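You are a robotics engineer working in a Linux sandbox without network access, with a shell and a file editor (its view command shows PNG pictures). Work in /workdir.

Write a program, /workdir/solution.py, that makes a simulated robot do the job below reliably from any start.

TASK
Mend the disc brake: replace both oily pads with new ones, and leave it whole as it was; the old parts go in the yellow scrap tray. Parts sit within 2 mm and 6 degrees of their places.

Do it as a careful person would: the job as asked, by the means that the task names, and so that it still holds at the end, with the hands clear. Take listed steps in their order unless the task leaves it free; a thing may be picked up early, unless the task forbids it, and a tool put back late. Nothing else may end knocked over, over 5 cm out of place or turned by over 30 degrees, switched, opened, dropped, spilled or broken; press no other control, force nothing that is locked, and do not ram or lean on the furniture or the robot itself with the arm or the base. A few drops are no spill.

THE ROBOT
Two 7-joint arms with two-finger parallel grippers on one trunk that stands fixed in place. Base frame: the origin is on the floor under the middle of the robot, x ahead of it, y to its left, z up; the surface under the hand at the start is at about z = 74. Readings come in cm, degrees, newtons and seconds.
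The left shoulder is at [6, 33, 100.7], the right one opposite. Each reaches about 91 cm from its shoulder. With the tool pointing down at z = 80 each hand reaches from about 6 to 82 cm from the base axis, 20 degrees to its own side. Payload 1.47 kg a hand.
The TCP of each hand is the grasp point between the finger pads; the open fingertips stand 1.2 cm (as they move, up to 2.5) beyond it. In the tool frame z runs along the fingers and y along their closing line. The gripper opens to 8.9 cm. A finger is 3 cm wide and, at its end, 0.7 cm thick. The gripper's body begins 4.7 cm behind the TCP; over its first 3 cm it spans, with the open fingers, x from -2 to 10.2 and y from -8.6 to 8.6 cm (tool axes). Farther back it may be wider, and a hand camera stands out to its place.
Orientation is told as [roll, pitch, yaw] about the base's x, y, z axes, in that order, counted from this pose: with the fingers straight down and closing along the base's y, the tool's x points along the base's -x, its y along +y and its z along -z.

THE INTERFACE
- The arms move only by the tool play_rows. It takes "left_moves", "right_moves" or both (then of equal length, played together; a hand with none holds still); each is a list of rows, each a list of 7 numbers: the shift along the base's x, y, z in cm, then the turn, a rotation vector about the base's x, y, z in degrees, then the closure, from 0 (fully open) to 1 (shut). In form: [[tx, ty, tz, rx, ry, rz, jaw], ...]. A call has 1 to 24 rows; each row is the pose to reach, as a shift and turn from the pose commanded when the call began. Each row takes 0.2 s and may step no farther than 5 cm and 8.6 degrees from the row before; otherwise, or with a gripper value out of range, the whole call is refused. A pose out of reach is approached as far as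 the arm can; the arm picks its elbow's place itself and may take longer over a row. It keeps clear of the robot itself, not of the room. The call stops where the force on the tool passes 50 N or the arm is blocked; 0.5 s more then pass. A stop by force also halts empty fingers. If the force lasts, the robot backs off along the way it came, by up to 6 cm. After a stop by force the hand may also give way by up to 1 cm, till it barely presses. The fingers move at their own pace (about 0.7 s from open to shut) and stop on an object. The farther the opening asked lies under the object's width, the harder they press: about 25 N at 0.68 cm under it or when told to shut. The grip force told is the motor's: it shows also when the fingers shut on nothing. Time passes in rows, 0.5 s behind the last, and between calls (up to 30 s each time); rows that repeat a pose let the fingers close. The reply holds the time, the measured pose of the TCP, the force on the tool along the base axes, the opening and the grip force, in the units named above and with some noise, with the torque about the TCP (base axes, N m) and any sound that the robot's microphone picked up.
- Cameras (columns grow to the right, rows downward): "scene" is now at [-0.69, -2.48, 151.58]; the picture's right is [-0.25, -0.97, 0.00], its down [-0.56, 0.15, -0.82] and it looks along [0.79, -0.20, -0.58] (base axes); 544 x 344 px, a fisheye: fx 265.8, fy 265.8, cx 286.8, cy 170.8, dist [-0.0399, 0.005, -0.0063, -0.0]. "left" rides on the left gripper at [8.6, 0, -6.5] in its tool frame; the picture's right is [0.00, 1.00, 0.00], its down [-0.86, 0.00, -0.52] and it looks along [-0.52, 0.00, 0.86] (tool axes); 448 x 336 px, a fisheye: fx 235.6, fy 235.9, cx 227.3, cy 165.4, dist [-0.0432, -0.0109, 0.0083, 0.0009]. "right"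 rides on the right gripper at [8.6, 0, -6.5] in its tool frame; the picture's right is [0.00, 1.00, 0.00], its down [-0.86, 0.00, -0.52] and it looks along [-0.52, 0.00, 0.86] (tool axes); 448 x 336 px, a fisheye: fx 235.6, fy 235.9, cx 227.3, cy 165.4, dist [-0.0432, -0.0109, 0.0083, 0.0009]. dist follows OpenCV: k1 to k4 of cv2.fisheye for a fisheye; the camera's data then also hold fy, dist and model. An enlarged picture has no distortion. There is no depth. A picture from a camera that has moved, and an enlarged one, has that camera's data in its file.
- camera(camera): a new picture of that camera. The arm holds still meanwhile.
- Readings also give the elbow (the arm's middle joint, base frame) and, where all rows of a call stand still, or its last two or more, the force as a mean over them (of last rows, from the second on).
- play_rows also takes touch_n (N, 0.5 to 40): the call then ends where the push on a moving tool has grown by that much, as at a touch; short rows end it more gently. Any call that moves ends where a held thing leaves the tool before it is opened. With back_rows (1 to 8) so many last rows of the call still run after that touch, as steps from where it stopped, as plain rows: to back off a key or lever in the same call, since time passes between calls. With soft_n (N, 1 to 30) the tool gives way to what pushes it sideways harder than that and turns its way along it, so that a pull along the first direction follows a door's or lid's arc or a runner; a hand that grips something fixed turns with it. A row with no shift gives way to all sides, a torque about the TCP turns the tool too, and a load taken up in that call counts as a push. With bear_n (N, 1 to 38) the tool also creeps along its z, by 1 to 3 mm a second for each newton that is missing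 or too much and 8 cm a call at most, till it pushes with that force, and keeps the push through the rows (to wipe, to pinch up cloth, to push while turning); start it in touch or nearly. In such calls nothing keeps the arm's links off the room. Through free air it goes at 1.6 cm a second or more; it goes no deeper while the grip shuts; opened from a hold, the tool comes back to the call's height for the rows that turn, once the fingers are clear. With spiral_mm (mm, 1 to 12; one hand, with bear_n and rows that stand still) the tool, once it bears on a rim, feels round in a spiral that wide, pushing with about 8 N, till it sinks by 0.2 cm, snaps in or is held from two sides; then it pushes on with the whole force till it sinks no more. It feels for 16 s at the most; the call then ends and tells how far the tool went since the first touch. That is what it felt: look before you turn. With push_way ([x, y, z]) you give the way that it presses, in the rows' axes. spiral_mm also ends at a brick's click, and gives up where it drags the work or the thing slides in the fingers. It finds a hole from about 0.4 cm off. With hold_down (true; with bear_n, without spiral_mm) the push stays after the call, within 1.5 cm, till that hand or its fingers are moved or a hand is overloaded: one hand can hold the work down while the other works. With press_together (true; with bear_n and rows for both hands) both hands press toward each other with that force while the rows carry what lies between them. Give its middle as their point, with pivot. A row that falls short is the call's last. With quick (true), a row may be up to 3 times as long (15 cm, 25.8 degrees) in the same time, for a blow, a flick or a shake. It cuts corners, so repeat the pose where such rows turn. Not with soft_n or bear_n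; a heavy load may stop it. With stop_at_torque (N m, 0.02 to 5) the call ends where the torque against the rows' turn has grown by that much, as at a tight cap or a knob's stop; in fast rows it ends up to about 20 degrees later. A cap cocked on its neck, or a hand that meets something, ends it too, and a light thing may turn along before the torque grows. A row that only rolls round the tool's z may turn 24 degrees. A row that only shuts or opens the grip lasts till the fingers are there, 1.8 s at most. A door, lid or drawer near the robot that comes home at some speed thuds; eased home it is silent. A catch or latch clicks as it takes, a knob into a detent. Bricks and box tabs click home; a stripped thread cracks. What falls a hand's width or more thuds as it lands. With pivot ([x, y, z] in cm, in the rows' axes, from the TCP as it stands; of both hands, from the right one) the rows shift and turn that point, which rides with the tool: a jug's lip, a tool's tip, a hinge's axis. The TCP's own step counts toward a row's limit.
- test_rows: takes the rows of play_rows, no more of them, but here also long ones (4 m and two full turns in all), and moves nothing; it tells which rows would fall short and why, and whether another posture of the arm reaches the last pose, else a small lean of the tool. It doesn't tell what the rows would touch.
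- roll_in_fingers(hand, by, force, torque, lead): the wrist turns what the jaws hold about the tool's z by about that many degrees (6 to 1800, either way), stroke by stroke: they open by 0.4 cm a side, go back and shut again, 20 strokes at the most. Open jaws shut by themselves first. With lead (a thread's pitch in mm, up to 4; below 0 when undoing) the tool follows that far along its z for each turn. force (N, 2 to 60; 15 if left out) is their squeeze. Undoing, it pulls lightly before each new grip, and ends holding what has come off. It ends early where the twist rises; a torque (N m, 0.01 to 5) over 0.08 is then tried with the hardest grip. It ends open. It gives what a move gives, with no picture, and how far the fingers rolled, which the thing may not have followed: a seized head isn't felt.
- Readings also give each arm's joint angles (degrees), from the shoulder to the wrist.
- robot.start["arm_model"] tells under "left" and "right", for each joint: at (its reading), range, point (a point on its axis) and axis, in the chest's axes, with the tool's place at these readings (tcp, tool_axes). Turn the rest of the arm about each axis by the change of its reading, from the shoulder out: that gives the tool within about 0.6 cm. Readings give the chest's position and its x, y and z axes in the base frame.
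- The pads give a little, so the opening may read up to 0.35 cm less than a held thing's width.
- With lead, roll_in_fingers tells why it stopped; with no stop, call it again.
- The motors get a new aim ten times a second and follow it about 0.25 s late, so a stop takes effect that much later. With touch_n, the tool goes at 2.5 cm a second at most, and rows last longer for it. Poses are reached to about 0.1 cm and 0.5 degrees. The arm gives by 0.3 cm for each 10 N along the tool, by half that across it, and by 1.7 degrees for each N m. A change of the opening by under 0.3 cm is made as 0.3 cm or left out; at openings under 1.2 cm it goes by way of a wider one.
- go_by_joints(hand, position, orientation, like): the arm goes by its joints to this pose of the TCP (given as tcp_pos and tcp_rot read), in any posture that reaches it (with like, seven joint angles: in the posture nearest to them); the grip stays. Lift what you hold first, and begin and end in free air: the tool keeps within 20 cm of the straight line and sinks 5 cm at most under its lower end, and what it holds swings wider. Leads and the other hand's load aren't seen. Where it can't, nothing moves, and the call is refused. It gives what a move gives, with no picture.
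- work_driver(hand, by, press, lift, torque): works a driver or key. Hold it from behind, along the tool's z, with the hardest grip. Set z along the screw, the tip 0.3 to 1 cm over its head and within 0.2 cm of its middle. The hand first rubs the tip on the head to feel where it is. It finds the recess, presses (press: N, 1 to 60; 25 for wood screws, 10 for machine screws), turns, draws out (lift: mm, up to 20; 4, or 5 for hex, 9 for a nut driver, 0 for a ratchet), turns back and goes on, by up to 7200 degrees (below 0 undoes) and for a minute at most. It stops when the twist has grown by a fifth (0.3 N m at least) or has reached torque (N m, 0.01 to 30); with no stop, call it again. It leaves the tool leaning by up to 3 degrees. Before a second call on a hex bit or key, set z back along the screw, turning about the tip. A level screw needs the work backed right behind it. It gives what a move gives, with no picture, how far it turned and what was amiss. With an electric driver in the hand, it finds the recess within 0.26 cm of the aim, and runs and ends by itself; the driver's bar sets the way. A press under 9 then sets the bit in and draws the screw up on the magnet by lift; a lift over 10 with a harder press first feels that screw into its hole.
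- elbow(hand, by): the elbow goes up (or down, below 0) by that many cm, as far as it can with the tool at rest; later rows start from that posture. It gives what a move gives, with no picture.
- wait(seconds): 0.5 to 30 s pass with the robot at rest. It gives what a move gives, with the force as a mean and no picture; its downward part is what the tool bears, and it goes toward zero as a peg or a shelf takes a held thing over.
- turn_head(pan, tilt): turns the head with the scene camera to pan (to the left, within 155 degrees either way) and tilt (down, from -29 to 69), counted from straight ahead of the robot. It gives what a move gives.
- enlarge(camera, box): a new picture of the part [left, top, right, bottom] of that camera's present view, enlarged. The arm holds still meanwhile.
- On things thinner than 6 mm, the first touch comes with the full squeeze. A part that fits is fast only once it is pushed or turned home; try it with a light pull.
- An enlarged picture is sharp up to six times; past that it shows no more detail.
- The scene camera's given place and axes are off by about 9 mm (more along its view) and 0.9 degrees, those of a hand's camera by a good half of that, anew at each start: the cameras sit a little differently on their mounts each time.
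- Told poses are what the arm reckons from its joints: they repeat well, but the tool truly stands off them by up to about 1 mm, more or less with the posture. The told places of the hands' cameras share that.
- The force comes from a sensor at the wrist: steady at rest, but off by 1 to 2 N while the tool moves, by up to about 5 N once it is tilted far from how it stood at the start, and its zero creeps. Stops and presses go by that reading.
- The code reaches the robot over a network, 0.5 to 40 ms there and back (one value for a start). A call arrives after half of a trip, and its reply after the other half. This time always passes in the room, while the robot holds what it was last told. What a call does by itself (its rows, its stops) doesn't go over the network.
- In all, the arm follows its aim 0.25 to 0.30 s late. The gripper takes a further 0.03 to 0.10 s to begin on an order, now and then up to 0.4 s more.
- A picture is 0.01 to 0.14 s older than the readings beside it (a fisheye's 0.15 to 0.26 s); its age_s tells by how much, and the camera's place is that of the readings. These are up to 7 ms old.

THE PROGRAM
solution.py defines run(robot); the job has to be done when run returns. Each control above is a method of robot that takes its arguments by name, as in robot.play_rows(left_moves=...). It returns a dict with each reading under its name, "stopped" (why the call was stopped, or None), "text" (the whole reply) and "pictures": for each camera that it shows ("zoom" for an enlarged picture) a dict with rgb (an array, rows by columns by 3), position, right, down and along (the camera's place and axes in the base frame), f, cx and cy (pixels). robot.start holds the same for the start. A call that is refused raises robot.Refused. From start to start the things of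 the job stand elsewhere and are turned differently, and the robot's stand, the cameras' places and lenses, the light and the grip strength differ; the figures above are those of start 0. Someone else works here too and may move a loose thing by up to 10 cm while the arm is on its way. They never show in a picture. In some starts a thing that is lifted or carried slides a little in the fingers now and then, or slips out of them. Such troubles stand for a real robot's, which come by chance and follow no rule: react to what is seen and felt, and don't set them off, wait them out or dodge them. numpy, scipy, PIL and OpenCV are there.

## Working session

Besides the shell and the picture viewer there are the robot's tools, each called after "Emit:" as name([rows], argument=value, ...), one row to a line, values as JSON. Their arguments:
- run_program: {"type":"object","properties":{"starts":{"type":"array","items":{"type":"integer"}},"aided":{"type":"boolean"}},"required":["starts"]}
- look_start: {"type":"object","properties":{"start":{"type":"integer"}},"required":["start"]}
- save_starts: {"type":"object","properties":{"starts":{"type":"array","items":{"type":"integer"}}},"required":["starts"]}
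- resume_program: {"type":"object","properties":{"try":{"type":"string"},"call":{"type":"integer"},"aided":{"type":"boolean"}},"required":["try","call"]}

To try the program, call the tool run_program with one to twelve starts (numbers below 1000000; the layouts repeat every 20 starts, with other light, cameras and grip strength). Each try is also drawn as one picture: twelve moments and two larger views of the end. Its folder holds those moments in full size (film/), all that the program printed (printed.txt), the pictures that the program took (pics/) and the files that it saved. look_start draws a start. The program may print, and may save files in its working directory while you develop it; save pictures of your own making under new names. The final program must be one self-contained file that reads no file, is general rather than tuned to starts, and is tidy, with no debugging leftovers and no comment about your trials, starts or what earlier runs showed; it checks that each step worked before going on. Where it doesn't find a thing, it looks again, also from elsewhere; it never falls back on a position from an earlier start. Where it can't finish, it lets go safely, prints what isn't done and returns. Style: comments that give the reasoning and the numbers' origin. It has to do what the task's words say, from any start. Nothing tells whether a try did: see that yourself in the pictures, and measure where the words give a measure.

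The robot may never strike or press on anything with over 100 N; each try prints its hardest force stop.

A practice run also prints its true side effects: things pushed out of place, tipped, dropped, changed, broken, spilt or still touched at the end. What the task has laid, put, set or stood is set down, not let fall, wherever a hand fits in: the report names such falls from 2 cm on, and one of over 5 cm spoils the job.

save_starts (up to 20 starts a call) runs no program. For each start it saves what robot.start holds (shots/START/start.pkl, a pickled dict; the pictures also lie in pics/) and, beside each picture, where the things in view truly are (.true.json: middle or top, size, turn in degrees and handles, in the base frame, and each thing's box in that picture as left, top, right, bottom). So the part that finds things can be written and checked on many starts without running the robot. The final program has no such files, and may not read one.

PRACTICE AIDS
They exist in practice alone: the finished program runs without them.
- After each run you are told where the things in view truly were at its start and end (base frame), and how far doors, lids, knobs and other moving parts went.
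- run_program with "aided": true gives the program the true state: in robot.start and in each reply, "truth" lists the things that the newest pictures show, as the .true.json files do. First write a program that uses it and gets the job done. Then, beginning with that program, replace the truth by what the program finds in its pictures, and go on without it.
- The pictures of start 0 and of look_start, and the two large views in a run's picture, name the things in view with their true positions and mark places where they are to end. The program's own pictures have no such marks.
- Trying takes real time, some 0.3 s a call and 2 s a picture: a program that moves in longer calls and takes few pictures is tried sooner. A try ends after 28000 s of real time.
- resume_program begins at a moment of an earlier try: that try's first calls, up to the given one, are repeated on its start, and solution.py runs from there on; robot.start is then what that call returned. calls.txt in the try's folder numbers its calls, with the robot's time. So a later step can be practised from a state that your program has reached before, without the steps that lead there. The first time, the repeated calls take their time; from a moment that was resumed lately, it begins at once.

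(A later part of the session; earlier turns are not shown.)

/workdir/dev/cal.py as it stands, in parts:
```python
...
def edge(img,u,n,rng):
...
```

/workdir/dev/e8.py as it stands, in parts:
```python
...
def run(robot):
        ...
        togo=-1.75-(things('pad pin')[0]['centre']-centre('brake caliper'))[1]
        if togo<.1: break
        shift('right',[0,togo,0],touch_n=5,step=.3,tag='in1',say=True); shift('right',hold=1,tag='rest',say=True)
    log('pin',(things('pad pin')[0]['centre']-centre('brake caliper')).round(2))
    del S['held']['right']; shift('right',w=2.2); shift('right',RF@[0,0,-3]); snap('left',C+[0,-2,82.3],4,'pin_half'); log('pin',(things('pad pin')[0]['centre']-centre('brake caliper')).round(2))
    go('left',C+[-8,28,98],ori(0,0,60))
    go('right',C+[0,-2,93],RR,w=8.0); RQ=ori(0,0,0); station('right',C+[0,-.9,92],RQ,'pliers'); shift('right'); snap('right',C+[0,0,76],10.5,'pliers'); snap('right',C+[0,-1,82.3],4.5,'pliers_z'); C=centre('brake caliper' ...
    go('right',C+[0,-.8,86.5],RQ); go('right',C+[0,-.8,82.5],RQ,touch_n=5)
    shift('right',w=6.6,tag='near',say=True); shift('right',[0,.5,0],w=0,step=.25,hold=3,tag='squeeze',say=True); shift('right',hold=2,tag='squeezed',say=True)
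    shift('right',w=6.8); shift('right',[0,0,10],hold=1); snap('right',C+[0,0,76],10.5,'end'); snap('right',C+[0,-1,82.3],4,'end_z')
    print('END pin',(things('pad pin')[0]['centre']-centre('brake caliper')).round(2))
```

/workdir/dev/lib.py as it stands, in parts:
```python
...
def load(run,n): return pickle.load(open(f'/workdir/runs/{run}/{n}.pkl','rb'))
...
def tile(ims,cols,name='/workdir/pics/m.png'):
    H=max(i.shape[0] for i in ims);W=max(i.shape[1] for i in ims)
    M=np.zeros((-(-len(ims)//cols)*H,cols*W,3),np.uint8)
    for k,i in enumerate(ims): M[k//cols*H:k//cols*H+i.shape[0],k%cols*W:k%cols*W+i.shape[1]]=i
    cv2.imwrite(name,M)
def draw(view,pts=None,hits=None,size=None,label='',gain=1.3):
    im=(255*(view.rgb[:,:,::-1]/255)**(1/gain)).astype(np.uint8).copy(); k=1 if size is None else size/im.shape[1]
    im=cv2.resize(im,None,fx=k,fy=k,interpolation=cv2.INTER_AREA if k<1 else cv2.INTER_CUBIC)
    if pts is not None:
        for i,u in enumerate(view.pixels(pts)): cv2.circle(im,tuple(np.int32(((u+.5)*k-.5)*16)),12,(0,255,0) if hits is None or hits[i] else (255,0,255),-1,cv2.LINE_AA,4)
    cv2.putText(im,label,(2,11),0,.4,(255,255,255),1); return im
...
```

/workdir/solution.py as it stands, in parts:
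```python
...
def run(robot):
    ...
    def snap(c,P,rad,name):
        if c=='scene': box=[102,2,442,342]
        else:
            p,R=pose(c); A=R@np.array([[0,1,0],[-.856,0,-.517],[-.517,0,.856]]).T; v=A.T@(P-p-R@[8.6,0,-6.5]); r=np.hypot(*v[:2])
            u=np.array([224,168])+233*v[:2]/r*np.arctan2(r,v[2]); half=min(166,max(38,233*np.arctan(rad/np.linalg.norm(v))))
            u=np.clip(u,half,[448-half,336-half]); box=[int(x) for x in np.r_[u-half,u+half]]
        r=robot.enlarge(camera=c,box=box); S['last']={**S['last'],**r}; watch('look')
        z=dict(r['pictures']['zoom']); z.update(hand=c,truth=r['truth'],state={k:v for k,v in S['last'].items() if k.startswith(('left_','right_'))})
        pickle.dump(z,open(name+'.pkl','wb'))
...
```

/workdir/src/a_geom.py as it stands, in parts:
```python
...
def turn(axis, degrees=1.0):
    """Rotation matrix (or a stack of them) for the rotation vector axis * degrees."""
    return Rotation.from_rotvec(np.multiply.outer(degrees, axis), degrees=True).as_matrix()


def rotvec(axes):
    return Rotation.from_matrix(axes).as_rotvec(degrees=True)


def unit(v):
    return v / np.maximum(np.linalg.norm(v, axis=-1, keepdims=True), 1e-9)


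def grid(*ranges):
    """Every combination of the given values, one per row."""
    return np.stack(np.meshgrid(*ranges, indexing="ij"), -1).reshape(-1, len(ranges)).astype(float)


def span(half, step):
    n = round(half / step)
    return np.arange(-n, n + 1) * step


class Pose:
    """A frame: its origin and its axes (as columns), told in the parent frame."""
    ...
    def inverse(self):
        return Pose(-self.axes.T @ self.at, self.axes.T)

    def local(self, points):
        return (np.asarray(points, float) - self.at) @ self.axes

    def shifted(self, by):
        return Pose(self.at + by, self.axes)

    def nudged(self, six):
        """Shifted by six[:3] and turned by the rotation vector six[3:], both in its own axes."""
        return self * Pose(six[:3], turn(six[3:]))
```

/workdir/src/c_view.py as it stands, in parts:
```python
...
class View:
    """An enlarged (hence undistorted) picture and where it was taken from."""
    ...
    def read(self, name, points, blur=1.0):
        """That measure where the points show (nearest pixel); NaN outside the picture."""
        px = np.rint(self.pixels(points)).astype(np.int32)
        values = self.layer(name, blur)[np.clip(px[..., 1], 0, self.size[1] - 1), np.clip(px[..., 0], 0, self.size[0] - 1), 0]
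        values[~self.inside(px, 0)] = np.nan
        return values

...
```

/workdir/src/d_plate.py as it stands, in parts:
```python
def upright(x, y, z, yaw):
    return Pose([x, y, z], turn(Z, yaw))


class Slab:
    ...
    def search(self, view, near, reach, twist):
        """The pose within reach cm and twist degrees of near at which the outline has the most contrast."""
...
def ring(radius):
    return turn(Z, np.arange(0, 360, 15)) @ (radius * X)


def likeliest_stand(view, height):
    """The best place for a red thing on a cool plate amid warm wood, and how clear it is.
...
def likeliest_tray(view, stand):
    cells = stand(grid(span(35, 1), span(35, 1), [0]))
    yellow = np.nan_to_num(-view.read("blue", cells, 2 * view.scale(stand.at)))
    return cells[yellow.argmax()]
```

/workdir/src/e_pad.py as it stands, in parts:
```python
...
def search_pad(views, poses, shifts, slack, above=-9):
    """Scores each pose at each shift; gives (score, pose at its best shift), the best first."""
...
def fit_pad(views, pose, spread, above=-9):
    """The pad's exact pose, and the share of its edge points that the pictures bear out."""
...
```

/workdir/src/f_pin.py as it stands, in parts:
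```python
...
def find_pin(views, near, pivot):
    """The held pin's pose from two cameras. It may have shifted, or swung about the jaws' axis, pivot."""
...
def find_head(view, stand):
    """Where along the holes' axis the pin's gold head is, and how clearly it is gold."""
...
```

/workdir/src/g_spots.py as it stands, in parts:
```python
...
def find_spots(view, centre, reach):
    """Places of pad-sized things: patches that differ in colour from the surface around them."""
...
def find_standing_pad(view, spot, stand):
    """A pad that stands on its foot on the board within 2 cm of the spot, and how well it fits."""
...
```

```bash
cd /workdir; cat > src/m_arm.py <<'E'
class Trouble(Exception):
    """A step could not be done."""


class Dropped(Trouble):
    """What a hand held has left it."""


FULL_OPENING = 8.9
DOWN = np.diag([-1.0, 1.0, -1.0])            # the tool's axes at roll, pitch and yaw 0


def pointing(yaw, pitch=0):
    """Tool axes: fingers down and then tipped by pitch, which lifts the camera; at yaw 90 the camera is on the -Y side."""
    return turn(Z, yaw) @ turn(Y, pitch) @ DOWN


def placed(axes, point, at):
    """The tool pose with these axes that brings a point of the tool to at."""
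    return Pose(at - axes @ point, axes)


class Arm:
    def __init__(self, robot, name):
        self.robot, self.name, self.reading = robot, name, robot.start
        self.side = 1 if name == "left" else -1
        self.lens = robot.start["pictures"][name]
        self.eye = self.pose.inverse() * View(self.lens).told
        self.mount = np.zeros(6)         # the camera's offset from its told place, once calibrated
        self.stand = None                # the brake's stand as this arm's camera saw it last
        self.closure = 0.0
        self.load = 0.0                  # the width of what it holds

    @property
    def pose(self):
        angles = self.reading[self.name + "_tcp_rot"]
        return Pose(self.reading[self.name + "_tcp_pos"], Rotation.from_euler("xyz", angles, degrees=True).as_matrix() @ DOWN)

    @property
    def width(self):
        return self.reading[self.name + "_width"]

    @property
    def force(self):
        return np.array(self.reading[self.name + "_force"])

    @property
    def torque(self):
        """In N cm."""
        return 100 * np.array(self.reading[self.name + "_ft_torque"])

    def call(self, control, **arguments):
        reply = getattr(self.robot, control)(**arguments)
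        self.reading = {**self.reading, **reply}
        if self.load and self.width < 0.6 * self.load:
            self.load = 0.0
            raise Dropped(f"the {self.name} hand lost what it held")
        return reply

    def play(self, goal, step=3.5, **options):
        """One straight move; a last row repeats the goal so that the arm is at rest afterwards."""
        change = np.r_[goal.at - self.pose.at, rotvec(goal.axes @ self.pose.axes.T)]
        count = min(23, 1 + int(max(np.linalg.norm(change[:3]) / step, np.linalg.norm(change[3:]) / 8)))
        rows = [[*(change * min(1, (k + 1) / count)).tolist(), self.closure] for k in range(count + 1)]
        stopped = self.call("play_rows", **{self.name + "_moves": rows}, **options)["stopped"]
        if stopped and not options and "left the tool" not in stopped:
            raise Trouble(f"the {self.name} hand ran into something ({stopped})")

    def move(self, goal, step=3.5, within=0.3):
        """A straight move through free air, repeated until it is that near."""
        for _ in range(3):
            self.play(goal, step)
            miss = np.linalg.norm(goal.at - self.pose.at)
            if miss < within:
                break
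        if miss > 0.5:
            raise Trouble(f"the {self.name} hand can't reach {goal.at.round(1)}")

    def rise(self, height):
        """Straight up to at least that height of the TCP."""
        if self.pose.at[2] < height - 0.3:
            self.move(self.pose.shifted((height - self.pose.at[2]) * Z), step=2.5)

    def creep(self, way, distance, limit, step=0.2):
        """Feels its way in short steps, reading the force at rest, where it is good to 0.3 N.

        A step of 0.2 cm adds at most 7 N. Gives the distance still to go when the push reached limit."""
        start, zero = self.pose, self.force
        for gone in np.linspace(0, distance, int(np.ceil(distance / step)) + 1)[1:]:
            self.play(start.shifted(gone * way))
            if (zero - self.force) @ way > limit:
                return max(0.01, distance - (self.pose.at - start.at) @ way)
        return 0.0

    def jaws(self, opening):
        self.load, self.closure = 0.0, float(1 - opening / FULL_OPENING)
        self.play(self.pose)

    def grip(self, narrowest, widest):
        """Shuts the fingers; true if they stopped on something of the right width."""
        self.jaws(0)
        note('grip', self.name, self.width, self.force)  #dev
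        self.load = self.width if narrowest < self.width < widest else 0.0
        return bool(self.load)

    def posture(self, goal):
        """Joint angles for that pose with the elbow up and the wrist unrolled, far from every joint's limit."""
        model = self.robot.start["arm_model"][self.name]
        goal = Pose(self.robot.start["chest position"], np.transpose(self.robot.start["chest axes"])).inverse() * goal
        ahead, aside, _ = goal.at - model["point"][0]
        natural = np.array([20 - self.side * np.degrees(np.arctan2(aside, ahead)), 20, -25, 100, 0, 70, -60])

        def misses(joints):
            tool = Pose()
            for axis, point, angle in zip(model["axis"], model["point"], joints - model["at"]):
                tool = tool * Pose(point, turn(axis, angle)) * Pose(np.negative(point))
            tool = tool * Pose(model["tcp"], np.transpose(model["tool_axes"]))
            return np.r_[tool.at - goal.at, 0.3 * rotvec(tool.axes @ goal.axes.T), 0.001 * (joints - natural) * [1, 0, 2, 0, 1, 0, 0.3]]

        low, high = np.transpose(model["range"])
        return least_squares(misses, natural, bounds=(low + 12, high - 12), max_nfev=60).x

    def travel(self, goal):
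        """A long move in free air by the joints, which also undoes the drift of posture that rows bring."""
        angles = Rotation.from_matrix(goal.axes @ DOWN).as_euler("xyz", degrees=True)
        try:
            self.call("go_by_joints", hand=self.name, position=goal.at.tolist(), orientation=angles.tolist(), like=self.posture(goal).tolist())
        except self.robot.Refused as why:
            raise Trouble(f"the {self.name} hand can't go to {goal.at.round(1)} ({why})") from None
        self.move(goal)

    def with_eye_at(self, at, axes):
        return placed(axes, self.eye.at, at)

    def look(self, point, radius):
        """An enlarged picture of everything within radius of the point."""
        x, y, depth = (self.pose * self.eye).local(point)
        size = np.array(self.lens["rgb"].shape[1::-1])
        # in a fisheye picture the distance from the centre goes with the angle off the axis
        middle = [self.lens["cx"], self.lens["cy"]] + self.lens["f"] * unit(np.array([x, y])) * np.arctan2(np.hypot(x, y), depth)
        half = np.clip(self.lens["f"] * np.arctan(radius / np.linalg.norm([x, y, depth])), size[0] / 12, size[1] / 2 - 1)
        middle = np.clip(middle, half, size - half)
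        box = [int(edge) for edge in (*(middle - half), *(middle + half))]
        return View(self.call("enlarge", camera=self.name, box=box)["pictures"]["zoom"], self.mount)
E
cat > src/p_job.py <<'E'
TABLE = 74.0            # given by the task; the stand's true height is measured from there on
# Everything below is told in the stand's frame: origin in the middle of the plate's top,
# Z up, Y the way the pin is pushed in. Sides -1 and +1 name the two pads by their Y.
SEAT_Y, SEAT_Z = 0.455, 6.395                # a seated pad's hole
LUG_FACE = 1.6                               # the outer faces of the two lugs that carry the pin
CLEAR = 15.5                                 # a TCP this high carries a pad 2 cm over the seated ones
PAD_OPENING = 5.2                            # 0.5 cm of air on either side of a pad's head
# Camera places for the left hand, with its yaw and pitch: from above and all round, near and far.
CALIBRATION_VIEWS = (((0, -5.5, 31), 90, 5), ((-9, -3, 23), 15, 0), ((9, -3, 23), 165, 0),
                     ((5.5, -3, 23), 90, 22), ((-5.5, -3, 23), 90, 22), ((0, -16, 20), 90, -15))


def seat(side, x=0.0, y=SEAT_Y, lift=0.0):
    """A pad in its seat, with the fins outward and the lining towards the disc."""
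    return upright(x, side * y, SEAT_Z + lift, 90 - side * 90)


def pad_grasp(camera_side, offset):
    """The tool in the pad's frame: from above, across the head, shifted by offset along the pad's Y."""
    return Pose([0, offset, PAD_TOP + 0.1], pointing(-90 * camera_side))


class Job:
    def __init__(self, robot):
        self.robot = robot
        self.pad_arm, self.pin_arm = self.arms = Arm(robot, "left"), Arm(robot, "right")
        self.far = 1                 # which way the stand's X leads away from the robot
        self.tray = None
        self.occupied = {-1, 1}      # the seats that hold a pad
        self.scrapped = 0

    # ------------------------------------------------------------------ finding the way about

    def park(self, arm, ahead=40.0, middle=0.0, height=104.0):
        arm.travel(Pose([ahead, middle + 38 * arm.side, height], pointing(45 * arm.side)))

    def scan_table(self):
        """Rough places of the stand and the tray, from the head's camera."""
        for pan, tilt in ((0, 55), (25, 50), (-25, 50), (0, 40)):
            self.robot.turn_head(pan=pan, tilt=tilt)
            rows, columns, _ = self.robot.start["pictures"]["scene"]["rgb"].shape
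            box = [(columns - rows) // 2 + 2, 2, (columns + rows) // 2 - 2, rows - 2]
            view = View(self.robot.enlarge(camera="scene", box=box)["pictures"]["zoom"])
            place, clearness = likeliest_stand(view, TABLE + 2)
            if clearness > 0.45:
                stand = PLATE.search(view, Pose(place), 2.4, 45)[1]
                return stand, TRAY.search(view, Pose(likeliest_tray(view, stand) + Z), 2.4, 90)[1]
        raise Trouble("the brake is nowhere to be seen")

    def calibrate(self, arm, rough):
        """Learns where that hand's camera truly sits, and with it where the stand is."""
        views = []
        for eye, yaw, pitch in CALIBRATION_VIEWS:
            try:
                arm.travel(arm.with_eye_at(rough.at + np.multiply(eye, [1, arm.side, 1]), pointing(yaw * arm.side, pitch)))
            except Trouble:
                note('view skipped', eye)  #dev
                continue             # at the rim of the arm's reach; the other views will do
            if not views:            # the head's camera may be off by 5 cm
                rough = PLATE.search(arm.look(rough.at, 22), rough, 11, 12)[1]
            views.append(arm.look(rough.at, 11))
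        arm.stand, arm.mount, agreement = calibrate(views, rough)
        note('calibrated', arm.name, arm.stand.at, arm.mount, agreement)  #dev
        check_stand(arm)  #dev
        if len(views) < 4 or agreement < 0.4:
            raise Trouble("the stand could not be measured")

    def survey(self):
        for arm in self.arms:
            self.park(arm)
        rough, tray = self.scan_table()
        tray = rough.inverse() * tray
        for arm in self.arms[::-1]:
            self.park(self.arms[arm.side > 0], rough.at[0] - 10, rough.at[1])
            self.calibrate(arm, rough)
            rough = arm.stand
        self.tray = rough * tray
        # The plate is square: the pin's gold head tells which way the brake faces.
        arm = self.arms[0]
        arm.travel(arm.with_eye_at(rough.at + [0, -2, 24], pointing(90)))
        view = arm.look(rough([0, 0, PIN_HEIGHT]), 6)
        gold = [find_head(view, rough * upright(0, 0, 0, yaw)) for yaw in (0, 90, 180, 270)]
        quarter = np.argmax([clearness * (abs(y - PIN_HOME) < 0.6) for y, clearness in gold])
        note('gold', np.round(gold, 2).tolist())  #dev
        if gold[quarter][1] < 0.5:
            raise Trouble("the pad pin is not where it belongs")
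        for arm in self.arms:
            arm.stand = arm.stand * upright(0, 0, 0, 90 * quarter)
        if arm.stand.axes[1, 1] < 0:
            self.pin_arm, self.pad_arm = self.arms
            self.far = -1

    def sight(self, arm, slab, near):
        """Measures the stand or the tray from where the hand is; if it has been moved, seeks it from higher up."""
        found = slab.fit(arm.look(near.at, 10.5), near)
        if found:
            return found
        home = arm.pose
        for aside in (0, -8, 8):
            arm.rise(near.at[2] + 25)
            arm.move(Pose(np.r_[(near.at + aside * X - home.axes @ arm.eye.at)[:2], near.at[2] + 25], home.axes))
            found = slab.fit(arm.look(near.at, 25), near, reach=12, twist=42)
            if found:
                arm.move(arm.pose.shifted((found.at - near.at)))
                return slab.fit(arm.look(found.at, 10.5), found) or found
        raise Trouble(f"the {slab.name} is nowhere to be seen")

    def over(self, arm, point, axes):
        """Brings the camera over the point, near enough to plumb that a slab's four edges all show clean."""
        arm.rise(arm.stand.at[2] + CLEAR)
        goal = Pose(np.r_[(point + 4 * axes[:, 0] - axes @ arm.eye.at)[:2], arm.stand.at[2] + CLEAR], axes)
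        arm.move(goal) if arm.load and np.linalg.norm(rotvec(axes @ arm.pose.axes.T)) < 50 else arm.travel(goal)

    def sight_stand(self, arm, axes=None):
        if axes is not None:
            self.over(arm, arm.stand.at, axes)
        arm.stand = self.sight(arm, PLATE, arm.stand)
        check_stand(arm)  #dev

    # ------------------------------------------------------------------ the pin

    def pin_axes(self, roll):
        """Leaning back by 25 degrees keeps the fingers off the pads; roll turns the jaws about the pin."""
        return turn(Y, roll * self.far) @ pointing(-90, 25)

    def sight_head(self, arm):
        """How far the pin's head stands out from home."""
        self.sight_stand(arm)
        y, clearness = find_head(arm.look(arm.stand([0, -3, PIN_HEIGHT]), 4), arm.stand)
        note('head out %.2f %.2f' % (PIN_HOME - y, clearness))  #dev
        if clearness < 0.5:
            raise Trouble("the pin's head is not on the axis of its holes")
        return PIN_HOME - y

    def hold_stand(self):
        """The stand is loose and slides at 5 N, far less than the pin takes: shut fingers press its plate down.

        They take the corner on the robot's side and lean towards the robot, out of the other hand's way."""
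        arm = self.pad_arm
        axes = turn(Y, -30 * self.far) @ pointing(90 - 45 * self.far)
        corner = np.array([1.35, 0, 2.4])                # of the fingertips, the lowest one at this lean
        arm.jaws(0)
        arm.travel(arm.stand * placed(axes, corner, [-5 * self.far, 4.5, 12]))
        arm.move(arm.stand * placed(axes, corner, [-4.6 * self.far, 3.5, 0.5]), step=2.5)
        zero = arm.force
        arm.play(arm.pose, bear_n=30, hold_down=True, push_way=unit(arm.stand.axes @ HOLD_WAY).tolist())
        note('hold', arm.force - zero, arm.stand.local(arm.pose(corner)))  #dev
        if (arm.force - zero)[2] < 12:
            raise Trouble("the stand could not be held down")

    def draw_pin(self):
        arm = self.pin_arm
        self.sight_stand(self.pad_arm)
        arm.stand = arm.stand if np.linalg.norm(arm.stand.at - self.pad_arm.stand.at) < 0.8 else self.pad_arm.stand
        self.hold_stand()
        arm.jaws(2.4)
        # Near the caliper there is room only for level jaws, which meet the corners of the hexagon.
        # So they just start the pin; 1 cm out they can roll by 30 degrees and take it by its flats.
        level, rolled = self.pin_axes(0), self.pin_axes(30)
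        shallow, deep = np.array([0.95, 0, 1.95]), np.array([0.7, 0, 1.65])      # the head between the fingers
        arm.travel(arm.stand * placed(level, shallow, [0, -3.5, 15]))
        arm.move(arm.stand * placed(level, shallow, [0, -3.5, 10]))
        for _ in range(4):
            out = self.sight_head(arm)
            if out > 0.9:
                break
            grasp = arm.stand * placed(level, shallow, [0, PIN_HOME - out - 0.05, PIN_HEIGHT])
            arm.move(grasp.nudged([0, 0, -1.5, 0, 0, 0]), within=0.1)
            arm.move(grasp, step=0.8, within=0.1)
            if arm.grip(0.8, 1.3):
                arm.play(arm.pose.shifted((out - 1.5) * arm.stand.axes[:, 1]), step=0.4)     # 0.4 of it is the arm's give
                note('pulled', arm.force, arm.width)  #dev
            arm.jaws(2.4)
            arm.move(arm.pose.nudged([0, 0, -1.5, 0, 0, 0]))
        else:
            raise Trouble("the pin would not come out")
        head = [0, PIN_HOME - out, PIN_HEIGHT]
        grasp = arm.stand * placed(rolled, deep, head)
        arm.move(grasp.nudged([0, 0, -1.5, 0, 0, 0]), within=0.1)
        arm.move(grasp, step=0.8, within=0.06)
        if not arm.grip(0.8, 1.3):
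            raise Trouble("the pin could not be gripped")
        self.pin = arm.pose.inverse() * arm.stand * Pose(head)
        arm.play(arm.pose.shifted((out - 4.7) * arm.stand.axes[:, 1]), step=0.6)
        note('drawn', arm.force, arm.width)  #dev
        arm.move(arm.pose.shifted(arm.stand.axes @ [0, -2, 2]))
        self.pad_arm.move(self.pad_arm.pose.shifted(2 * Z))
        self.pad_arm.move(self.pad_arm.pose.shifted(arm.stand.axes @ [-self.far, 3, 12]))
        arm.move(arm.stand * placed(level, deep, [-8 * self.far, -32, 7]))

    def aim_pin(self, off):
        """Lines the held pin up with its holes, the tip 0.5 cm before the lug, by both hands' cameras.

        Each camera measures the pin against the plate in its own view, so its errors of place drop out."""
        arm, helper = self.pin_arm, self.pad_arm
        aim = Pose([off[0], -LUG_FACE - 0.5 - PIN_TIP, PIN_HEIGHT + off[1]])
        for _ in range(5):
            views = []
            for each in (arm, helper):
                self.sight_stand(each)
                views.append(each.look(each.stand(aim([0, 2.5, 0])), 3))
                views[-1].camera = each.stand.inverse() * views[-1].camera
            tool = arm.stand.inverse() * arm.pose
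            pin, agreement = find_pin(views, tool * self.pin, tool.axes[:, 1])
            miss, slant = pin([0, PIN_TIP, 0]) - aim([0, PIN_TIP, 0]), np.degrees(np.cross(pin.axes[:, 1], Y))
            note('pin miss', miss, 'slant', slant, agreement); check_pin(arm, pin)  #dev
            if agreement < 0.5:
                continue
            self.pin = tool.inverse() * Pose(pin.at, turn(-slant))
            if np.linalg.norm(miss[::2]) < 0.07 and np.linalg.norm(slant) < 1.5:
                return pin([0, PIN_TIP, 0])[1]
            arm.move(arm.stand * aim * self.pin.inverse(), within=0.04)
        raise Trouble("the pin could not be lined up with its holes")

    def start_pin(self):
        """Slides the pin through the near lug and both pads, up to where it begins to bind."""
        arm, helper = self.pin_arm, self.pad_arm
        self.sight_stand(helper)
        arm.stand = arm.stand if np.linalg.norm(arm.stand.at - helper.stand.at) < 0.8 else helper.stand
        helper.jaws(0)
        helper.travel(helper.stand * helper.with_eye_at([-11.7 * self.far, -5.5, 25], pointing(90 - 30 * self.far)))
        arm.move(arm.stand * Pose([0, -12, PIN_HEIGHT + 3]) * self.pin.inverse())
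        arm.move(arm.stand * Pose([0, -LUG_FACE - 0.9 - PIN_TIP, PIN_HEIGHT]) * self.pin.inverse(), within=0.05)
        for off in ((0, 0), (0, 0), (0, 0.1), (0, -0.1), (0.1, 0), (-0.1, 0)):
            tip = self.aim_pin(off)
            before = arm.pose
            reached = 0.9 - arm.creep(arm.stand.axes[:, 1], 0.9 - tip, limit=3, step=0.25)
            note('tip reached %.2f' % reached, arm.force)  #dev
            if reached > 0.3:        # past the second pad's face; it binds from about 0.5 on
                break
            arm.move(before, step=0.5)
        else:
            raise Trouble("the pin would not go through its holes")
        arm.jaws(2.2)
        arm.move(arm.pose.nudged([0, 0, -3, 0, 0, 0]))
        helper.move(helper.pose.shifted(helper.stand.axes @ [-2, 25, 5]))

    def press_pin(self):
        """Squeezes the pin home between the fingers, one on its head and one on the caliper's far wall.

        So the force stays within the hand, and the loose stand is not pushed about."""
        arm = self.pin_arm
        axes = pointing(90 - 90 * self.far)
        arm.rise(arm.stand.at[2] + CLEAR)
        arm.jaws(8.2)
        arm.travel(arm.stand * Pose([0, -0.8, CLEAR], axes))
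        for attempt in range(4):
            out = self.sight_head(arm)
            if out < 0.15 and attempt:
                return
            if out > 2.2:
                break
            span_now = 4.95 + out                        # from the head's end to the far wall at Y = 2.2
            arm.move(arm.stand * Pose([0, 2.2 - span_now / 2, 10.5], axes), within=0.1)
            arm.move(arm.stand * Pose([0, 2.2 - span_now / 2, 6.55], axes), step=1.5, within=0.1)
            arm.jaws(span_now + 0.3)
            arm.closure = 1.0
            arm.play(arm.pose.shifted(0.35 * out * arm.stand.axes[:, 1]), step=0.25)
            arm.play(arm.pose)
            note('squeezed', arm.width, arm.force)  #dev
            arm.jaws(min(arm.width + 1.8, FULL_OPENING))
            arm.rise(arm.stand.at[2] + CLEAR)
            arm.jaws(8.2)
        raise Trouble("the pin would not go home")

    # ------------------------------------------------------------------ the pads

    def sight_held_pad(self, guess):
        """The pad's pose in the tool's frame; it swings easily about the jaws' axis, and may slide."""
        arm = self.pad_arm
        view = arm.look(arm.pose(guess([0, 0, -0.6])), 3.6)
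        head = guess([0, 0, 1.3])
        poses = [arm.pose * Pose(head, turn(Y, swing)) * Pose(-head) * guess for swing in span(15, 3)]
        shifts = grid(span(0.6, 0.1), span(0.2, 0.05), span(0.8, 0.1) + 0.3) @ arm.pose.axes.T
        pad, agreement = fit_pad([view], search_pad([view], poses, shifts, 0.08)[0][1], [0.3, 0.3, 0.3, 5, 0.5, 0.5])
        held = arm.pose.inverse() * pad
        note('held', held([0, 0, PAD_FOOT]), rotvec(guess.axes.T @ held.axes), '%.2f' % agreement); check_pad(arm, pad)  #dev
        if agreement < 0.45:
            raise Trouble("the pad in the hand can't be made out")
        return held

    def sight_seat(self, side):
        """Whether a pad sits in that seat. Only its head stands clear of the caliper and the other pad."""
        arm = self.pad_arm
        pose = arm.stand * seat(side)
        view = arm.look(pose([0, 0, 1]), 3.5)
        rough = search_pad([view], [pose], grid(*[span(0.2, 0.04)] * 3), 0.05, above=1.5)[0][1]
        pad, agreement = fit_pad([view], rough, [0.1, 0.1, 0.1, 3, 2, 2], above=1.5)
        off = pose.inverse() * pad
        note('seat', side, off.at, rotvec(off.axes), '%.2f' % agreement)  #dev
        return agreement > 0.45 and np.linalg.norm(off([0, 0, PAD_TOP]) - PAD_TOP * Z) < 0.4

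    def take_pad(self, pad, grasp):
        """Grips the pad across its head and lifts it straight up; gives its pose in the tool's frame."""
        arm = self.pad_arm
        goal = pad * grasp
        arm.move(goal.nudged([0, 0, -3.5, 0, 0, 0]), within=0.15)
        arm.move(goal, step=1.5, within=0.1)
        if not arm.grip(PAD_WIDTH - 0.35, PAD_WIDTH + 0.2):
            arm.jaws(PAD_OPENING)
            arm.move(goal.nudged([0, 0, -3.5, 0, 0, 0]))
            return None
        arm.move(arm.pose.shifted(3.2 * Z), step=1.0)
        return grasp.inverse()

    def sight_tray(self):
        """Measures the tray; gives the area that dark parts cover in either half of it, in square cm."""
        arm = self.pad_arm
        self.over(arm, self.tray.at, arm.stand.axes @ pointing(90))
        self.tray = self.sight(arm, TRAY, Pose(np.r_[self.tray.at[:2], arm.stand.at[2] + 0.95], self.tray.axes))
        if self.tray.axes[:, 1] @ arm.stand.axes[:, 1] < 0:
            self.tray = self.tray * upright(0, 0, 0, 180)
        floor = grid(span(3.6, 0.1), span(4.9, 0.1), [-1.4])
        blue = arm.look(self.tray.at, 7.5).read("blue", self.tray(floor))
        dark = blue > 0.55 * np.nanpercentile(blue, 20)
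        note('tray', self.tray.at, [0.01 * dark[floor[:, 1] * half > 0].sum() for half in (-1, 1)])  #dev
        return [0.01 * dark[floor[:, 1] * half > 0].sum() for half in (-1, 1)]

    def lay_in_tray(self, held):
        """Sets the pad's foot on the tray's floor at 45 degrees and lets it tip over; it can't be laid flatter."""
        arm = self.pad_arm
        covered = self.sight_tray()
        foot = np.array([0, -4.5 if covered[0] < covered[1] + 3 else 0.1, -1.6])
        upright_tool, leaning = pointing(90), pointing(90, 45)
        arm.move(self.tray * placed(upright_tool, held([0, 0, PAD_FOOT]), foot + [0, 1.5, 3]))
        arm.move(self.tray * placed(leaning, held([0, 0, PAD_FOOT]), foot + [0, 0, 2]))
        held = self.sight_held_pad(held)
        arm.move(self.tray * placed(leaning, held([0, 0, PAD_FOOT]), foot + [0, 0, 0.5]), within=0.15)
        arm.creep(-Z, 0.6, limit=2, step=0.3)
        arm.jaws(PAD_WIDTH + 0.6)
        arm.move(arm.pose.shifted(9 * Z))
        arm.jaws(PAD_OPENING)
        return sum(self.sight_tray()) > sum(covered) + 4

    def scrap_old_pad(self, side):
        arm = self.pad_arm
        arm.jaws(PAD_OPENING)
        for _ in range(3):
            self.sight_stand(arm, arm.stand.axes @ pointing(90))
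            if not self.sight_seat(side):
                raise Trouble("an old pad is not in its seat")
            # The two heads are equally wide, so beside the other pad the fingers take this one with their edge.
            held = self.take_pad(arm.stand * seat(side), pad_grasp(-side, 1.0 if -side in self.occupied else 0.0))
            if held:
                break
        else:
            raise Trouble("an old pad could not be gripped")
        self.occupied.remove(side)
        if not self.lay_in_tray(held):
            raise Trouble("an old pad did not come to lie in the tray")

    def find_new_pad(self):
        """The standing pad that is nearest to the brake, so that the hand's camera later has room over the brake."""
        arm = self.pad_arm
        axes = arm.stand.axes @ pointing(90)
        for x, y in ((0, 14), (0, -14), (-10 * self.far, 0), (-8 * self.far, 24)):
            centre = arm.stand * Pose([x, y, 0])
            arm.rise(arm.stand.at[2] + CLEAR)
            arm.travel(arm.with_eye_at(centre([0, -6, 27]), axes))
            view = arm.look(centre.at, 17)
            wood = np.nanmedian(view.read("warm", arm.stand(ring(8.6)), 2))
            spots = [spot for spot in find_spots(view, centre, 14) if (abs(view.read("warm", spot + ring(3.2) - Z, 2) - wood) < 0.25).mean() > 0.7]
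            note('spots', [arm.stand.local(spot).round(1).tolist() for spot in spots])  #dev
            for spot in sorted(spots, key=lambda spot: np.linalg.norm(spot - arm.stand.at)):
                arm.move(Pose(spot + 13 * Z, axes))
                pad, agreement = find_standing_pad(arm.look(spot + 1.5 * Z, 4.8), spot, arm.stand)
                note('new pad', arm.stand.local(pad.at), '%.2f' % agreement); check_pad(arm, pad)  #dev
                if agreement > 0.55:
                    return pad
        raise Trouble("no new pad is to be seen")

    def insert_pad(self, side, held):
        arm = self.pad_arm

        def tool(**place):
            return arm.stand * seat(side, **place) * held.inverse()

        self.sight_stand(arm, tool().axes)
        held = self.sight_held_pad(held)
        # The foot comes down between the lugs near the middle, where it has 0.3 cm to spare on
        # either side, and then moves out against its lug, which guides it past the disc.
        arm.move(tool(y=0.25, lift=5.8))
        held = self.sight_held_pad(held)
        arm.move(tool(y=0.25, lift=3.8), within=0.06)
        arm.move(tool(y=0.25, lift=2.5), step=0.7, within=0.1)
        x, y = 0.0, SEAT_Y + 0.04
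        for attempt in range(8):
            lift = arm.stand.local(arm.pose(held.at))[2] - SEAT_Z
            arm.move(tool(x=x, y=y, lift=lift), within=0.03)
            torque, force = arm.torque, arm.force
            left = arm.creep(-Z, lift + 0.3, limit=3)
            note('pad left %.2f' % (left - 0.3), arm.force - force, arm.torque - torque)  #dev
            if left < 0.6:
                break
            # The slot is only 0.16 cm wider than the pad. The torque tells which corner has caught.
            corner = -((arm.torque - torque) @ arm.stand.axes[:, 1]) / (arm.force - force)[2]
            if abs(corner) > 0.7:
                x -= 0.07 * np.sign(corner)
            else:
                y = SEAT_Y + (0.15, -0.08, 0.04)[attempt % 3]
            arm.move(arm.pose.shifted(0.3 * Z))
        else:
            raise Trouble("a new pad would not go into its slot")
        arm.jaws(PAD_OPENING)
        self.sight_stand(arm, arm.stand.axes @ pointing(90))
        return self.sight_seat(side)

    def fit_new_pad(self):
        arm = self.pad_arm
        for _ in range(3):
            pad = self.find_new_pad()
            fins = 1 if pad.axes[:, 1] @ arm.stand.axes[:, 1] > 0 else -1
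            side = -fins if fins in self.occupied else fins
            held = self.take_pad(pad, pad_grasp(-fins, 1.0 if self.occupied else 0.0))
            if held:
                break
        else:
            raise Trouble("a new pad could not be gripped")
        if not self.insert_pad(side, held):
            raise Trouble("a new pad is not in its seat")
        self.occupied.add(side)

    def retire(self):
        for arm in self.arms:
            arm.rise(TABLE + 20)


HOLD_WAY = np.array([-0.1, 0.25, -1])


def run(robot):
    job = Job(robot)
    steps = [("find the brake", job.survey),
             ("draw the pin", job.draw_pin),
             ("scrap the first old pad", lambda: job.scrap_old_pad(-1)),
             ("scrap the second old pad", lambda: job.scrap_old_pad(1)),
             ("fit the first new pad", job.fit_new_pad),
             ("fit the second new pad", job.fit_new_pad),
             ("put the pin back", job.start_pin),
             ("press the pin home", job.press_pin)]
    try:
        while steps:
            note('==', steps[0][0])  #dev
            steps[0][1]()
            steps.pop(0)
    except (Trouble, robot.Refused) as why:
        note(traceback.format_exc())  #dev
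        print(f"Stopped because {why}. Not done: {'; '.join(name for name, _ in steps)}.")
    job.retire()
E
cat > dev/wrap.py <<'E'


# ---------------------------------------------------------------- dev harness
import pickle, traceback, time as _time
np.set_printoptions(suppress=True, linewidth=200, precision=2)
_D = dict(n=0, t=0, truth=[], log=None)
def note(*a):
    if _D['log'] is None: _D['log'] = open('log.txt', 'w', buffering=1)
    print('%3d %5.1f' % (_D['n'], _D['t']), *a, file=_D['log'])
def _things(name): return [t for t in _D['truth'] if t['name'] in name]
def check_stand(arm):
    c = _things(('brake caliper',))
    if c:
        arm.err = (arm.stand.at - c[0]['centre'] + [0, 0, 2.85])
        note('   stand err', arm.name, arm.err, 'yaw %.1f (%.0f)' % (np.degrees(np.arctan2(arm.stand.axes[1, 0], arm.stand.axes[0, 0])), c[0]['yaw']), c[0]['centre'])
def check_pad(arm, pad):
    c = _things(('oily pad', 'new silver pad')); m = pad([0, .07, -.445])
    if c:
        t = min(c, key=lambda t: np.linalg.norm(t['centre'] - m)); note('   pad err', m - t['centre'], 'rel', m - t['centre'] - arm.err, t['name'], t['tilt'], t['yaw'])
def check_pin(arm, pin):
    c = _things(('pad pin',))
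    if c: note('   pin err', pin([0, 1.785, 0]) - (np.array(c[0]['centre']) - _things(('brake caliper',))[0]['centre'] + [0, 0, 2.85]), c[0]['tilt'], c[0]['yaw'])
class _Robot:
    def __init__(self, robot): self._r = robot; self.start = robot.start; self.Refused = robot.Refused; self.state = dict(robot.start)
    def __getattr__(self, name):
        def call(**kw):
            r = getattr(self._r, name)(**kw); _D['n'] += 1; _D['t'] = r.get('time_s', _D['t']); self.state.update(r)
            if 'truth' in r: _D['truth'] = r['truth']
            ex = [x for x in r['text'].split('\n') if x.startswith('heard') or 'out of reach' in x]
            if r['stopped'] or ex: note('   !', name, (r['stopped'] or '')[:150], ex)
            if name == 'enlarge':
                z = dict(r['pictures']['zoom']); z.update(hand=kw['camera'], truth=r.get('truth', []), state={k: v for k, v in self.state.items() if k.startswith(('left_', 'right_'))})
                arm = [a for a in _D['job'].arms if a.name == kw['camera']]
                if arm: z.update(mount=arm[0].mount, stand=arm[0].stand and (arm[0].stand.at, arm[0].stand.axes))
                pickle.dump(z, open('p%03d.pkl' % _D['n'], 'wb'))
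            return r
        return call
_init = Job.__init__
def _init2(self, robot): _D['job'] = self; _init(self, robot)
Job.__init__ = _init2
_run = run
def run(robot):
    t = _time.process_time(); _run(_Robot(robot)); note('end; cpu %.0f' % (_time.process_time() - t))
E
cat > dev/build.py <<'E'
import glob,sys,re
mode=sys.argv[1] if len(sys.argv)>1 else 'dev'
s='\n\n'.join(open(f).read() for f in sorted(glob.glob('/workdir/src/*.py')))
if mode=='final': s=''.join(l for l in s.splitlines(True) if not l.rstrip().endswith('#dev'))
else:
    s+=open('/workdir/dev/wrap.py').read()
    for f in sys.argv[2:]: s+=open(f).read()
compile(s,'solution.py','exec'); open('/workdir/solution.py','w').write(s); print(mode,len(s.splitlines()),'lines')
E
python3 dev/build.py
```

```text
dev 1081 lines
```

Emit:
run_program(starts=[0], aided=true)

```text
start 0: the program ran to its end; ended at 282 s after 288 calls; force stops 0; side effects: brake pin is still touched; picture: runs/017_start0/film.png
truly, at the start (base frame, cm): new silver pad middle [45.5, 19.0, 77.3], turned -90.0 degrees; new silver pad middle [45.5, 13.0, 77.3], turned 90.0 degrees; pad pin middle [45.5, 1.7, 82.3], turned 0.0 degrees; oily pad middle [45.5, 2.5, 81.9], turned -90.0 degrees; oily pad middle [45.5, 1.5, 81.9], turned 90.0 degrees; scrap tray top [44.5, -14.5, 75.3], turned -90.0 degrees; yellow scrap tray middle [44.5, -14.5, 75.9], turned -90.0 degrees; brake caliper middle [45.5, 2.0, 78.8], turned -90.0 degrees; brake board middle [43.5, 2.0, 75.1], turned -90.0 degrees; brake leaflet middle [68.6, 2.9, 87.3], turned -89.0 degrees; green lead middle [58.7, -41.0, 74.3]
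truly, at the end (base frame, cm): new silver pad middle [45.8, 2.3, 81.9], turned -90.0 degrees; new silver pad middle [45.8, 1.4, 81.9], turned 90.0 degrees; pad pin middle [45.9, -2.6, 92.8], turned 0.0 degrees; oily pad middle [44.7, -12.2, 75.6], turned -90.0 degrees; oily pad middle [44.7, -17.2, 75.6], turned -91.0 degrees; scrap tray top [44.6, -14.5, 75.3], turned -90.0 degrees; brake caliper middle [45.8, 1.9, 78.8], turned -90.0 degrees; yellow scrap tray middle [44.6, -14.5, 75.9], turned -90.0 degrees; brake board middle [43.6, 2.0, 75.1], turned -90.0 degrees; brake leaflet middle [68.6, 2.9, 87.3], turned -89.0 degrees; green lead middle [58.7, -41.0, 74.3]; green plug middle [70.2, -38.0, 74.6], turned -90.0 degrees
Stopped because the pin could not be lined up with its holes. Not done: put the pin back; press the pin home.
```

```bash
cd /workdir; cut -c1-170 runs/017_start0/log.txt; wc -l src/*
```

```text
  0   0.0 == find the brake
 27  30.4 calibrated right [45.42  1.95 76.02] [ 0.3  -0.15  0.74 -0.26  0.   -0.51] 0.9125
 27  30.4    stand err right [-0.08 -0.05  0.07] yaw -0.1 (-90) [45.5, 2.0, 78.8]
 48  55.1 calibrated left [45.62  2.01 75.94] [-0.53 -0.51  0.99 -0.51 -0.21  0.01] 0.9206349206349206
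 48  55.1    stand err left [ 0.12  0.01 -0.01] yaw 0.1 (-90) [45.5, 2.0, 78.8]
 51  58.5 gold [[-2.14, 1.0], [-5.2, 0.0], [-5.2, 0.0], [-5.2, 0.0]]
 51  58.5 == draw the pin
 52  58.5 brake stand score 1.00 [1. 1. 1. 1.]
 52  58.5    stand err left [ 0.09  0.01 -0.04] yaw 0.1 (-90) [45.5, 2.0, 78.8]
 57  65.6 hold [-4.1  2.3 21.3] [-4.64  3.45  0.41]
 62  70.8 brake stand score 0.93 [1.   0.71 0.83 0.75]
 62  70.8    stand err right [-0.06 -0.09  0.05] yaw -0.2 (-90) [45.5, 2.0, 78.8]
 63  70.8 head out -0.02 0.99
 67  75.3 grip right 1.09 [3.  1.  0.2]
 68  76.8 pulled [1.6 5.1 0.2] 1.09
 72  80.2 brake stand score 0.88 [1.   0.79 0.79 0.75]
 72  80.2    stand err right [-0.06 -0.04  0.07] yaw -0.3 (-90) [45.6, 1.9, 78.8]
 73  80.2 head out 1.06 0.99
 76  84.1 grip right 0.95 [ 1.1 -0.1  0.1]
 77  86.2    ! play_rows  ['heard: pop']
 77  86.2 drawn [-1.  -0.2  0.1] 0.95
 82  92.9 == scrap the first old pad
 86  96.9 brake stand score 1.00 [1. 1. 1. 1.]
 86  96.9    stand err left [ 0.1  -0.01 -0.02] yaw -0.2 (-90) [45.6, 1.9, 78.8]
 87  96.9 seat -1 [-0.01  0.01 -0.02] [ 0.58  1.04 -0.49] 0.67
 90 101.7 grip left 4.17 [ 0.3 -0.1  0. ]
 94 105.8 scrap tray score 1.00 [1. 1. 1. 1.]
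 95 105.8 tray [ 44.66 -14.53  76.84] [np.float64(3.5100000000000002), np.float64(1.6600000000000001)]
 98 109.4 held [-1.01  0.02  4.88] [-0.55 -0.89  0.04] 0.68
 98 109.4    pad err [ 0.06  0.07 -0.04] rel [-0.04  0.08 -0.02] oily pad 45 90.0
108 120.6 scrap tray score 1.00 [1. 1. 1. 0.]
109 120.6 tray [ 44.66 -14.86  76.88] [np.float64(18.8), np.float64(1.08)]
109 120.6 == scrap the second old pad
113 124.6 brake stand score 1.00 [1. 1. 1. 1.]
113 124.6    stand err left [ 0.13 -0.05 -0.02] yaw -0.2 (-90) [45.6, 1.9, 78.8]
114 124.6 seat 1 [-0.02 -0.08 -0.  ] [-2.43  0.23  0.17] 0.82
117 129.5 grip left 4.17 [-2.6 -0.3  1.1]
121 133.7 scrap tray score 1.00 [1.   1.   0.67 1.  ]
122 133.7 tray [ 44.66 -14.63  76.9 ] [np.float64(19.900000000000002), np.float64(0.89)]
125 137.1 held [ 0.04 -0.03  4.85] [0.31 0.67 0.03] 0.65
125 137.1    pad err [ 0.04  0.05 -0.01] rel [-0.08  0.1   0.01] oily pad 45 -91.0
134 147.1 scrap tray score 1.00 [1. 1. 1. 1.]
135 147.1 tray [ 44.67 -14.57  76.87] [np.float64(14.75), np.float64(14.76)]
135 147.1 == fit the first new pad
138 151.1 spots [[-0.0, 17.4, 0.0], [0.0, 11.4, 0.0]]
140 152.5 standing [0.64, 0.51, 0.51, 0.49, 0.57, 0.48, 0.48, 0.35]
140 152.5 new pad [-0.16 11.12  1.81] 0.90
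140 152.5    pad err [ 0.11 -0.09 -0.  ] rel [-0.02 -0.04  0.02] new silver pad 1 90.0
143 157.0 grip left 4.17 [ 0.  -0.3 -0.2]
147 161.2 brake stand score 1.00 [1. 1. 1. 1.]
147 161.2    stand err left [ 0.17 -0.09  0.02] yaw -0.2 (-90) [45.6, 1.9, 78.8]
148 161.2 held [-0.02 -0.11  4.86] [-0.51  0.01  0.05] 0.87
148 161.2    pad err [ 0.04 -0.02  0.07] rel [-0.13  0.08  0.04] new silver pad 1 90.0
150 162.9 held [-0.07 -0.09  4.93] [ 0.36 -0.16  0.14] 0.84
150 162.9    pad err [ 0.14 -0.04 -0.05] rel [-0.03  0.06 -0.07] new silver pad 0 90.0
165 177.6 pad left 1.65 [-2.7 -3.2  6.1] [-12.  18.   3.]
171 183.2 pad left 1.61 [-4.   2.9  8.3] [ 8.  6. -5.]
179 190.7 pad left 1.63 [-1.4  0.4  4.1] [-2. -1.  1.]
185 196.2 pad left 1.35 [-1.1  1.2  3.8] [-5. 10.  5.]
191 201.8 pad left 1.41 [-1.1  1.4  3.3] [-1. -2. -5.]
206 215.8 pad left -0.11 [0.5 4.1 3.6] [17.  4.  1.]
211 220.6 brake stand score 1.00 [1. 1. 1. 1.]
211 220.6    stand err left [ 0.07  0.02 -0.03] yaw -0.1 (-90) [45.9, 1.8, 78.8]
212 220.6 seat -1 [-0.01 -0.07  0.18] [-3.25  0.21 -0.26] 0.62
212 220.6 == fit the second new pad
215 222.9 spots [[-0.2, 17.4, 0.0], [0.0, 11.4, 0.0]]
217 224.3 standing [0.3, 0.29, 0.28, 0.27, 0.22, 0.23, 0.23, 0.2]
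217 224.3 new pad [-0.01  9.93  1.79] 0.13
217 224.3    pad err [ 0.39 -7.18 -0.03] rel [ 0.32 -7.2  -0.  ] new silver pad 0 -90.0
219 226.1 standing [0.64, 0.49, 0.47, 0.38, 0.53, 0.45, 0.49, 0.3]
219 226.1 new pad [-0.33 17.17  1.84] 0.82
219 226.1    pad err [0.07 0.05 0.02] rel [0.   0.03 0.05] new silver pad 0 -90.0
222 231.1 grip left 4.17 [ 0.6 -0.2  0. ]
226 235.7 brake stand score 1.00 [1. 1. 1. 1.]
226 235.7    stand err left [ 0.04  0.06 -0.05] yaw -0.2 (-90) [45.9, 1.8, 78.8]
227 235.7 held [ 1.05 -0.11  4.84] [ 1.4  -0.51  0.15] 0.78
227 235.7    pad err [ 0.06 -0.01  0.07] rel [ 0.02 -0.07  0.12] new silver pad 1 -90.0
229 237.2 held [ 1.02 -0.14  4.87] [ 0.09 -0.12 -0.12] 0.78
229 237.2    pad err [ 0.07 -0.03  0.02] rel [ 0.03 -0.1   0.07] new silver pad 0 -90.0
250 257.7 pad left 0.09 [1.8 0.5 3.2] [ -2. -10.   2.]
255 262.1 brake stand score 1.00 [1. 1. 1. 1.]
255 262.1    stand err left [ 0.17 -0.09 -0.03] yaw -0.1 (-90) [45.8, 1.9, 78.8]
256 262.1 seat 1 [-0.01  0.07  0.05] [ 1.64 -1.61 -0.17] 0.66
256 262.1 == put the pin back
257 262.1 brake stand score 1.00 [1. 1. 1. 1.]
257 262.1    stand err left [ 0.17 -0.09 -0.01] yaw -0.1 (-90) [45.8, 1.9, 78.8]
265 271.3 brake stand score 0.88 [1.   0.46 1.   1.  ]
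265 271.3    stand err right [ 0.03 -0.1   0.08] yaw -0.3 (-90) [45.8, 1.9, 78.8]
267 271.3 brake stand score 0.88 [0.58 1.   0.75]
267 271.3    stand err left [ 0.22 -0.09 -0.02] yaw -0.1 (-90) [45.8, 1.9, 78.8]
268 271.3 pin score 0.65 [0.7, 0.51]
268 271.3 pin miss [-0.25 -0.29  0.12] slant [-1.88  0.    0.68] 0.5063291139240507
268 271.3    pin err [-0.08  0.06 -0.02] 90 -1.0
272 275.4 brake stand score 0.88 [1.   0.62 1.   0.96]
272 275.4    stand err right [ 0.01 -0.09  0.07] yaw -0.3 (-90) [45.8, 1.9, 78.8]
274 275.4 brake stand score 0.85 [0.58 1.   0.71]
274 275.4    stand err left [ 0.23 -0.08 -0.03] yaw -0.1 (-90) [45.8, 1.9, 78.8]
275 275.4 pin score 0.64 [0.75, 0.48]
275 275.4 pin miss [-0.03  0.07  0.08] slant [ 0.85  0.   -0.28] 0.4810126582278481
275 275.4    pin err [-0.02  0.12 -0.05] 89 0.0
276 275.4 brake stand score 0.88 [1.   0.71 1.   1.  ]
276 275.4    stand err right [ 0.03 -0.09  0.07] yaw -0.3 (-90) [45.8, 1.9, 78.8]
278 275.4 brake stand score 0.85 [0.58 1.   0.71]
278 275.4    stand err left [ 0.23 -0.08 -0.03] yaw -0.1 (-90) [45.8, 1.9, 78.8]
279 275.4 pin score 0.64 [0.75, 0.48]
279 275.4 pin miss [-0.03  0.06  0.09] slant [-0.27  0.    0.41] 0.4810126582278481
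279 275.4    pin err [-0.04  0.11 -0.09] 89 0.0
280 275.4 brake stand score 0.88 [1.   0.67 1.   1.  ]
280 275.4    stand err right [ 0.03 -0.09  0.07] yaw -0.3 (-90) [45.8, 1.9, 78.8]
282 275.4 brake stand score 0.85 [0.58 1.   0.71]
282 275.4    stand err left [ 0.23 -0.08 -0.03] yaw -0.1 (-90) [45.8, 1.9, 78.8]
283 275.4 pin score 0.64 [0.75, 0.48]
283 275.4 pin miss [-0.02  0.05  0.1 ] slant [-0.56  0.    0.54] 0.4810126582278481
283 275.4    pin err [-0.04  0.1  -0.09] 89 0.0
284 275.4 brake stand score 0.88 [1.   0.62 1.   1.  ]
284 275.4    stand err right [ 0.03 -0.09  0.07] yaw -0.3 (-90) [45.8, 1.9, 78.8]
286 275.4 brake stand score 0.85 [0.58 1.   0.71]
286 275.4    stand err left [ 0.23 -0.08 -0.03] yaw -0.1 (-90) [45.8, 1.9, 78.8]
287 275.4 pin score 0.64 [0.75, 0.46]
287 275.4 pin miss [-0.03  0.06  0.09] slant [-0.22  0.    0.38] 0.45569620253164556
287 275.4    pin err [-0.04  0.11 -0.09] 89 0.0
287 275.4 Traceback (most recent call last):
  File "solution.py", line 1033, in run
    steps[0][1]()
    ~~~~~~~~~~~^^
  File "solution.py", line 814, in start_pin
    tip = self.aim_pin(off)
  File "solution.py", line 802, in aim_pin
    raise Trouble("the pin could not be lined up with its holes")
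<run_path>.Trouble: the pin could not be lined up with its holes

288 282.3 end; cpu 20
   58 src/a_geom.py
  122 src/c_view.py
   97 src/d_plate.py
   81 src/e_pad.py
   42 src/f_pin.py
   31 src/g_spots.py
  144 src/m_arm.py
  449 src/p_job.py
 1024 total
```

```bash
cd /workdir; cat >> dev/lib.py <<'E'
def PV(run,n):
    run=[r for r in sorted(glob.glob('/workdir/runs/'+run+'*'))][-1].split('/')[-1]
    p=load(run,'p%03d'%n); v=View(p,p.get('mount',np.zeros(6))); p['S']=Pose(*p['stand']) if p.get('stand') else None; return p,v
E
cat > dev/sh.py <<'E'
exec(open('/workdir/dev/lib.py').read())
size=int(sys.argv[3]) if len(sys.argv)>3 else 400
ns=[int(x) for x in sys.argv[2].split(',')]
tile([draw(PV(sys.argv[1],n)[1],size=size,label=str(n)) for n in ns],min(len(ns),1600//size))
E
python3 dev/sh.py 017_start0 62,63,73,150,212,265,266,267,268,87,256,109
```

```text
(no output)
```

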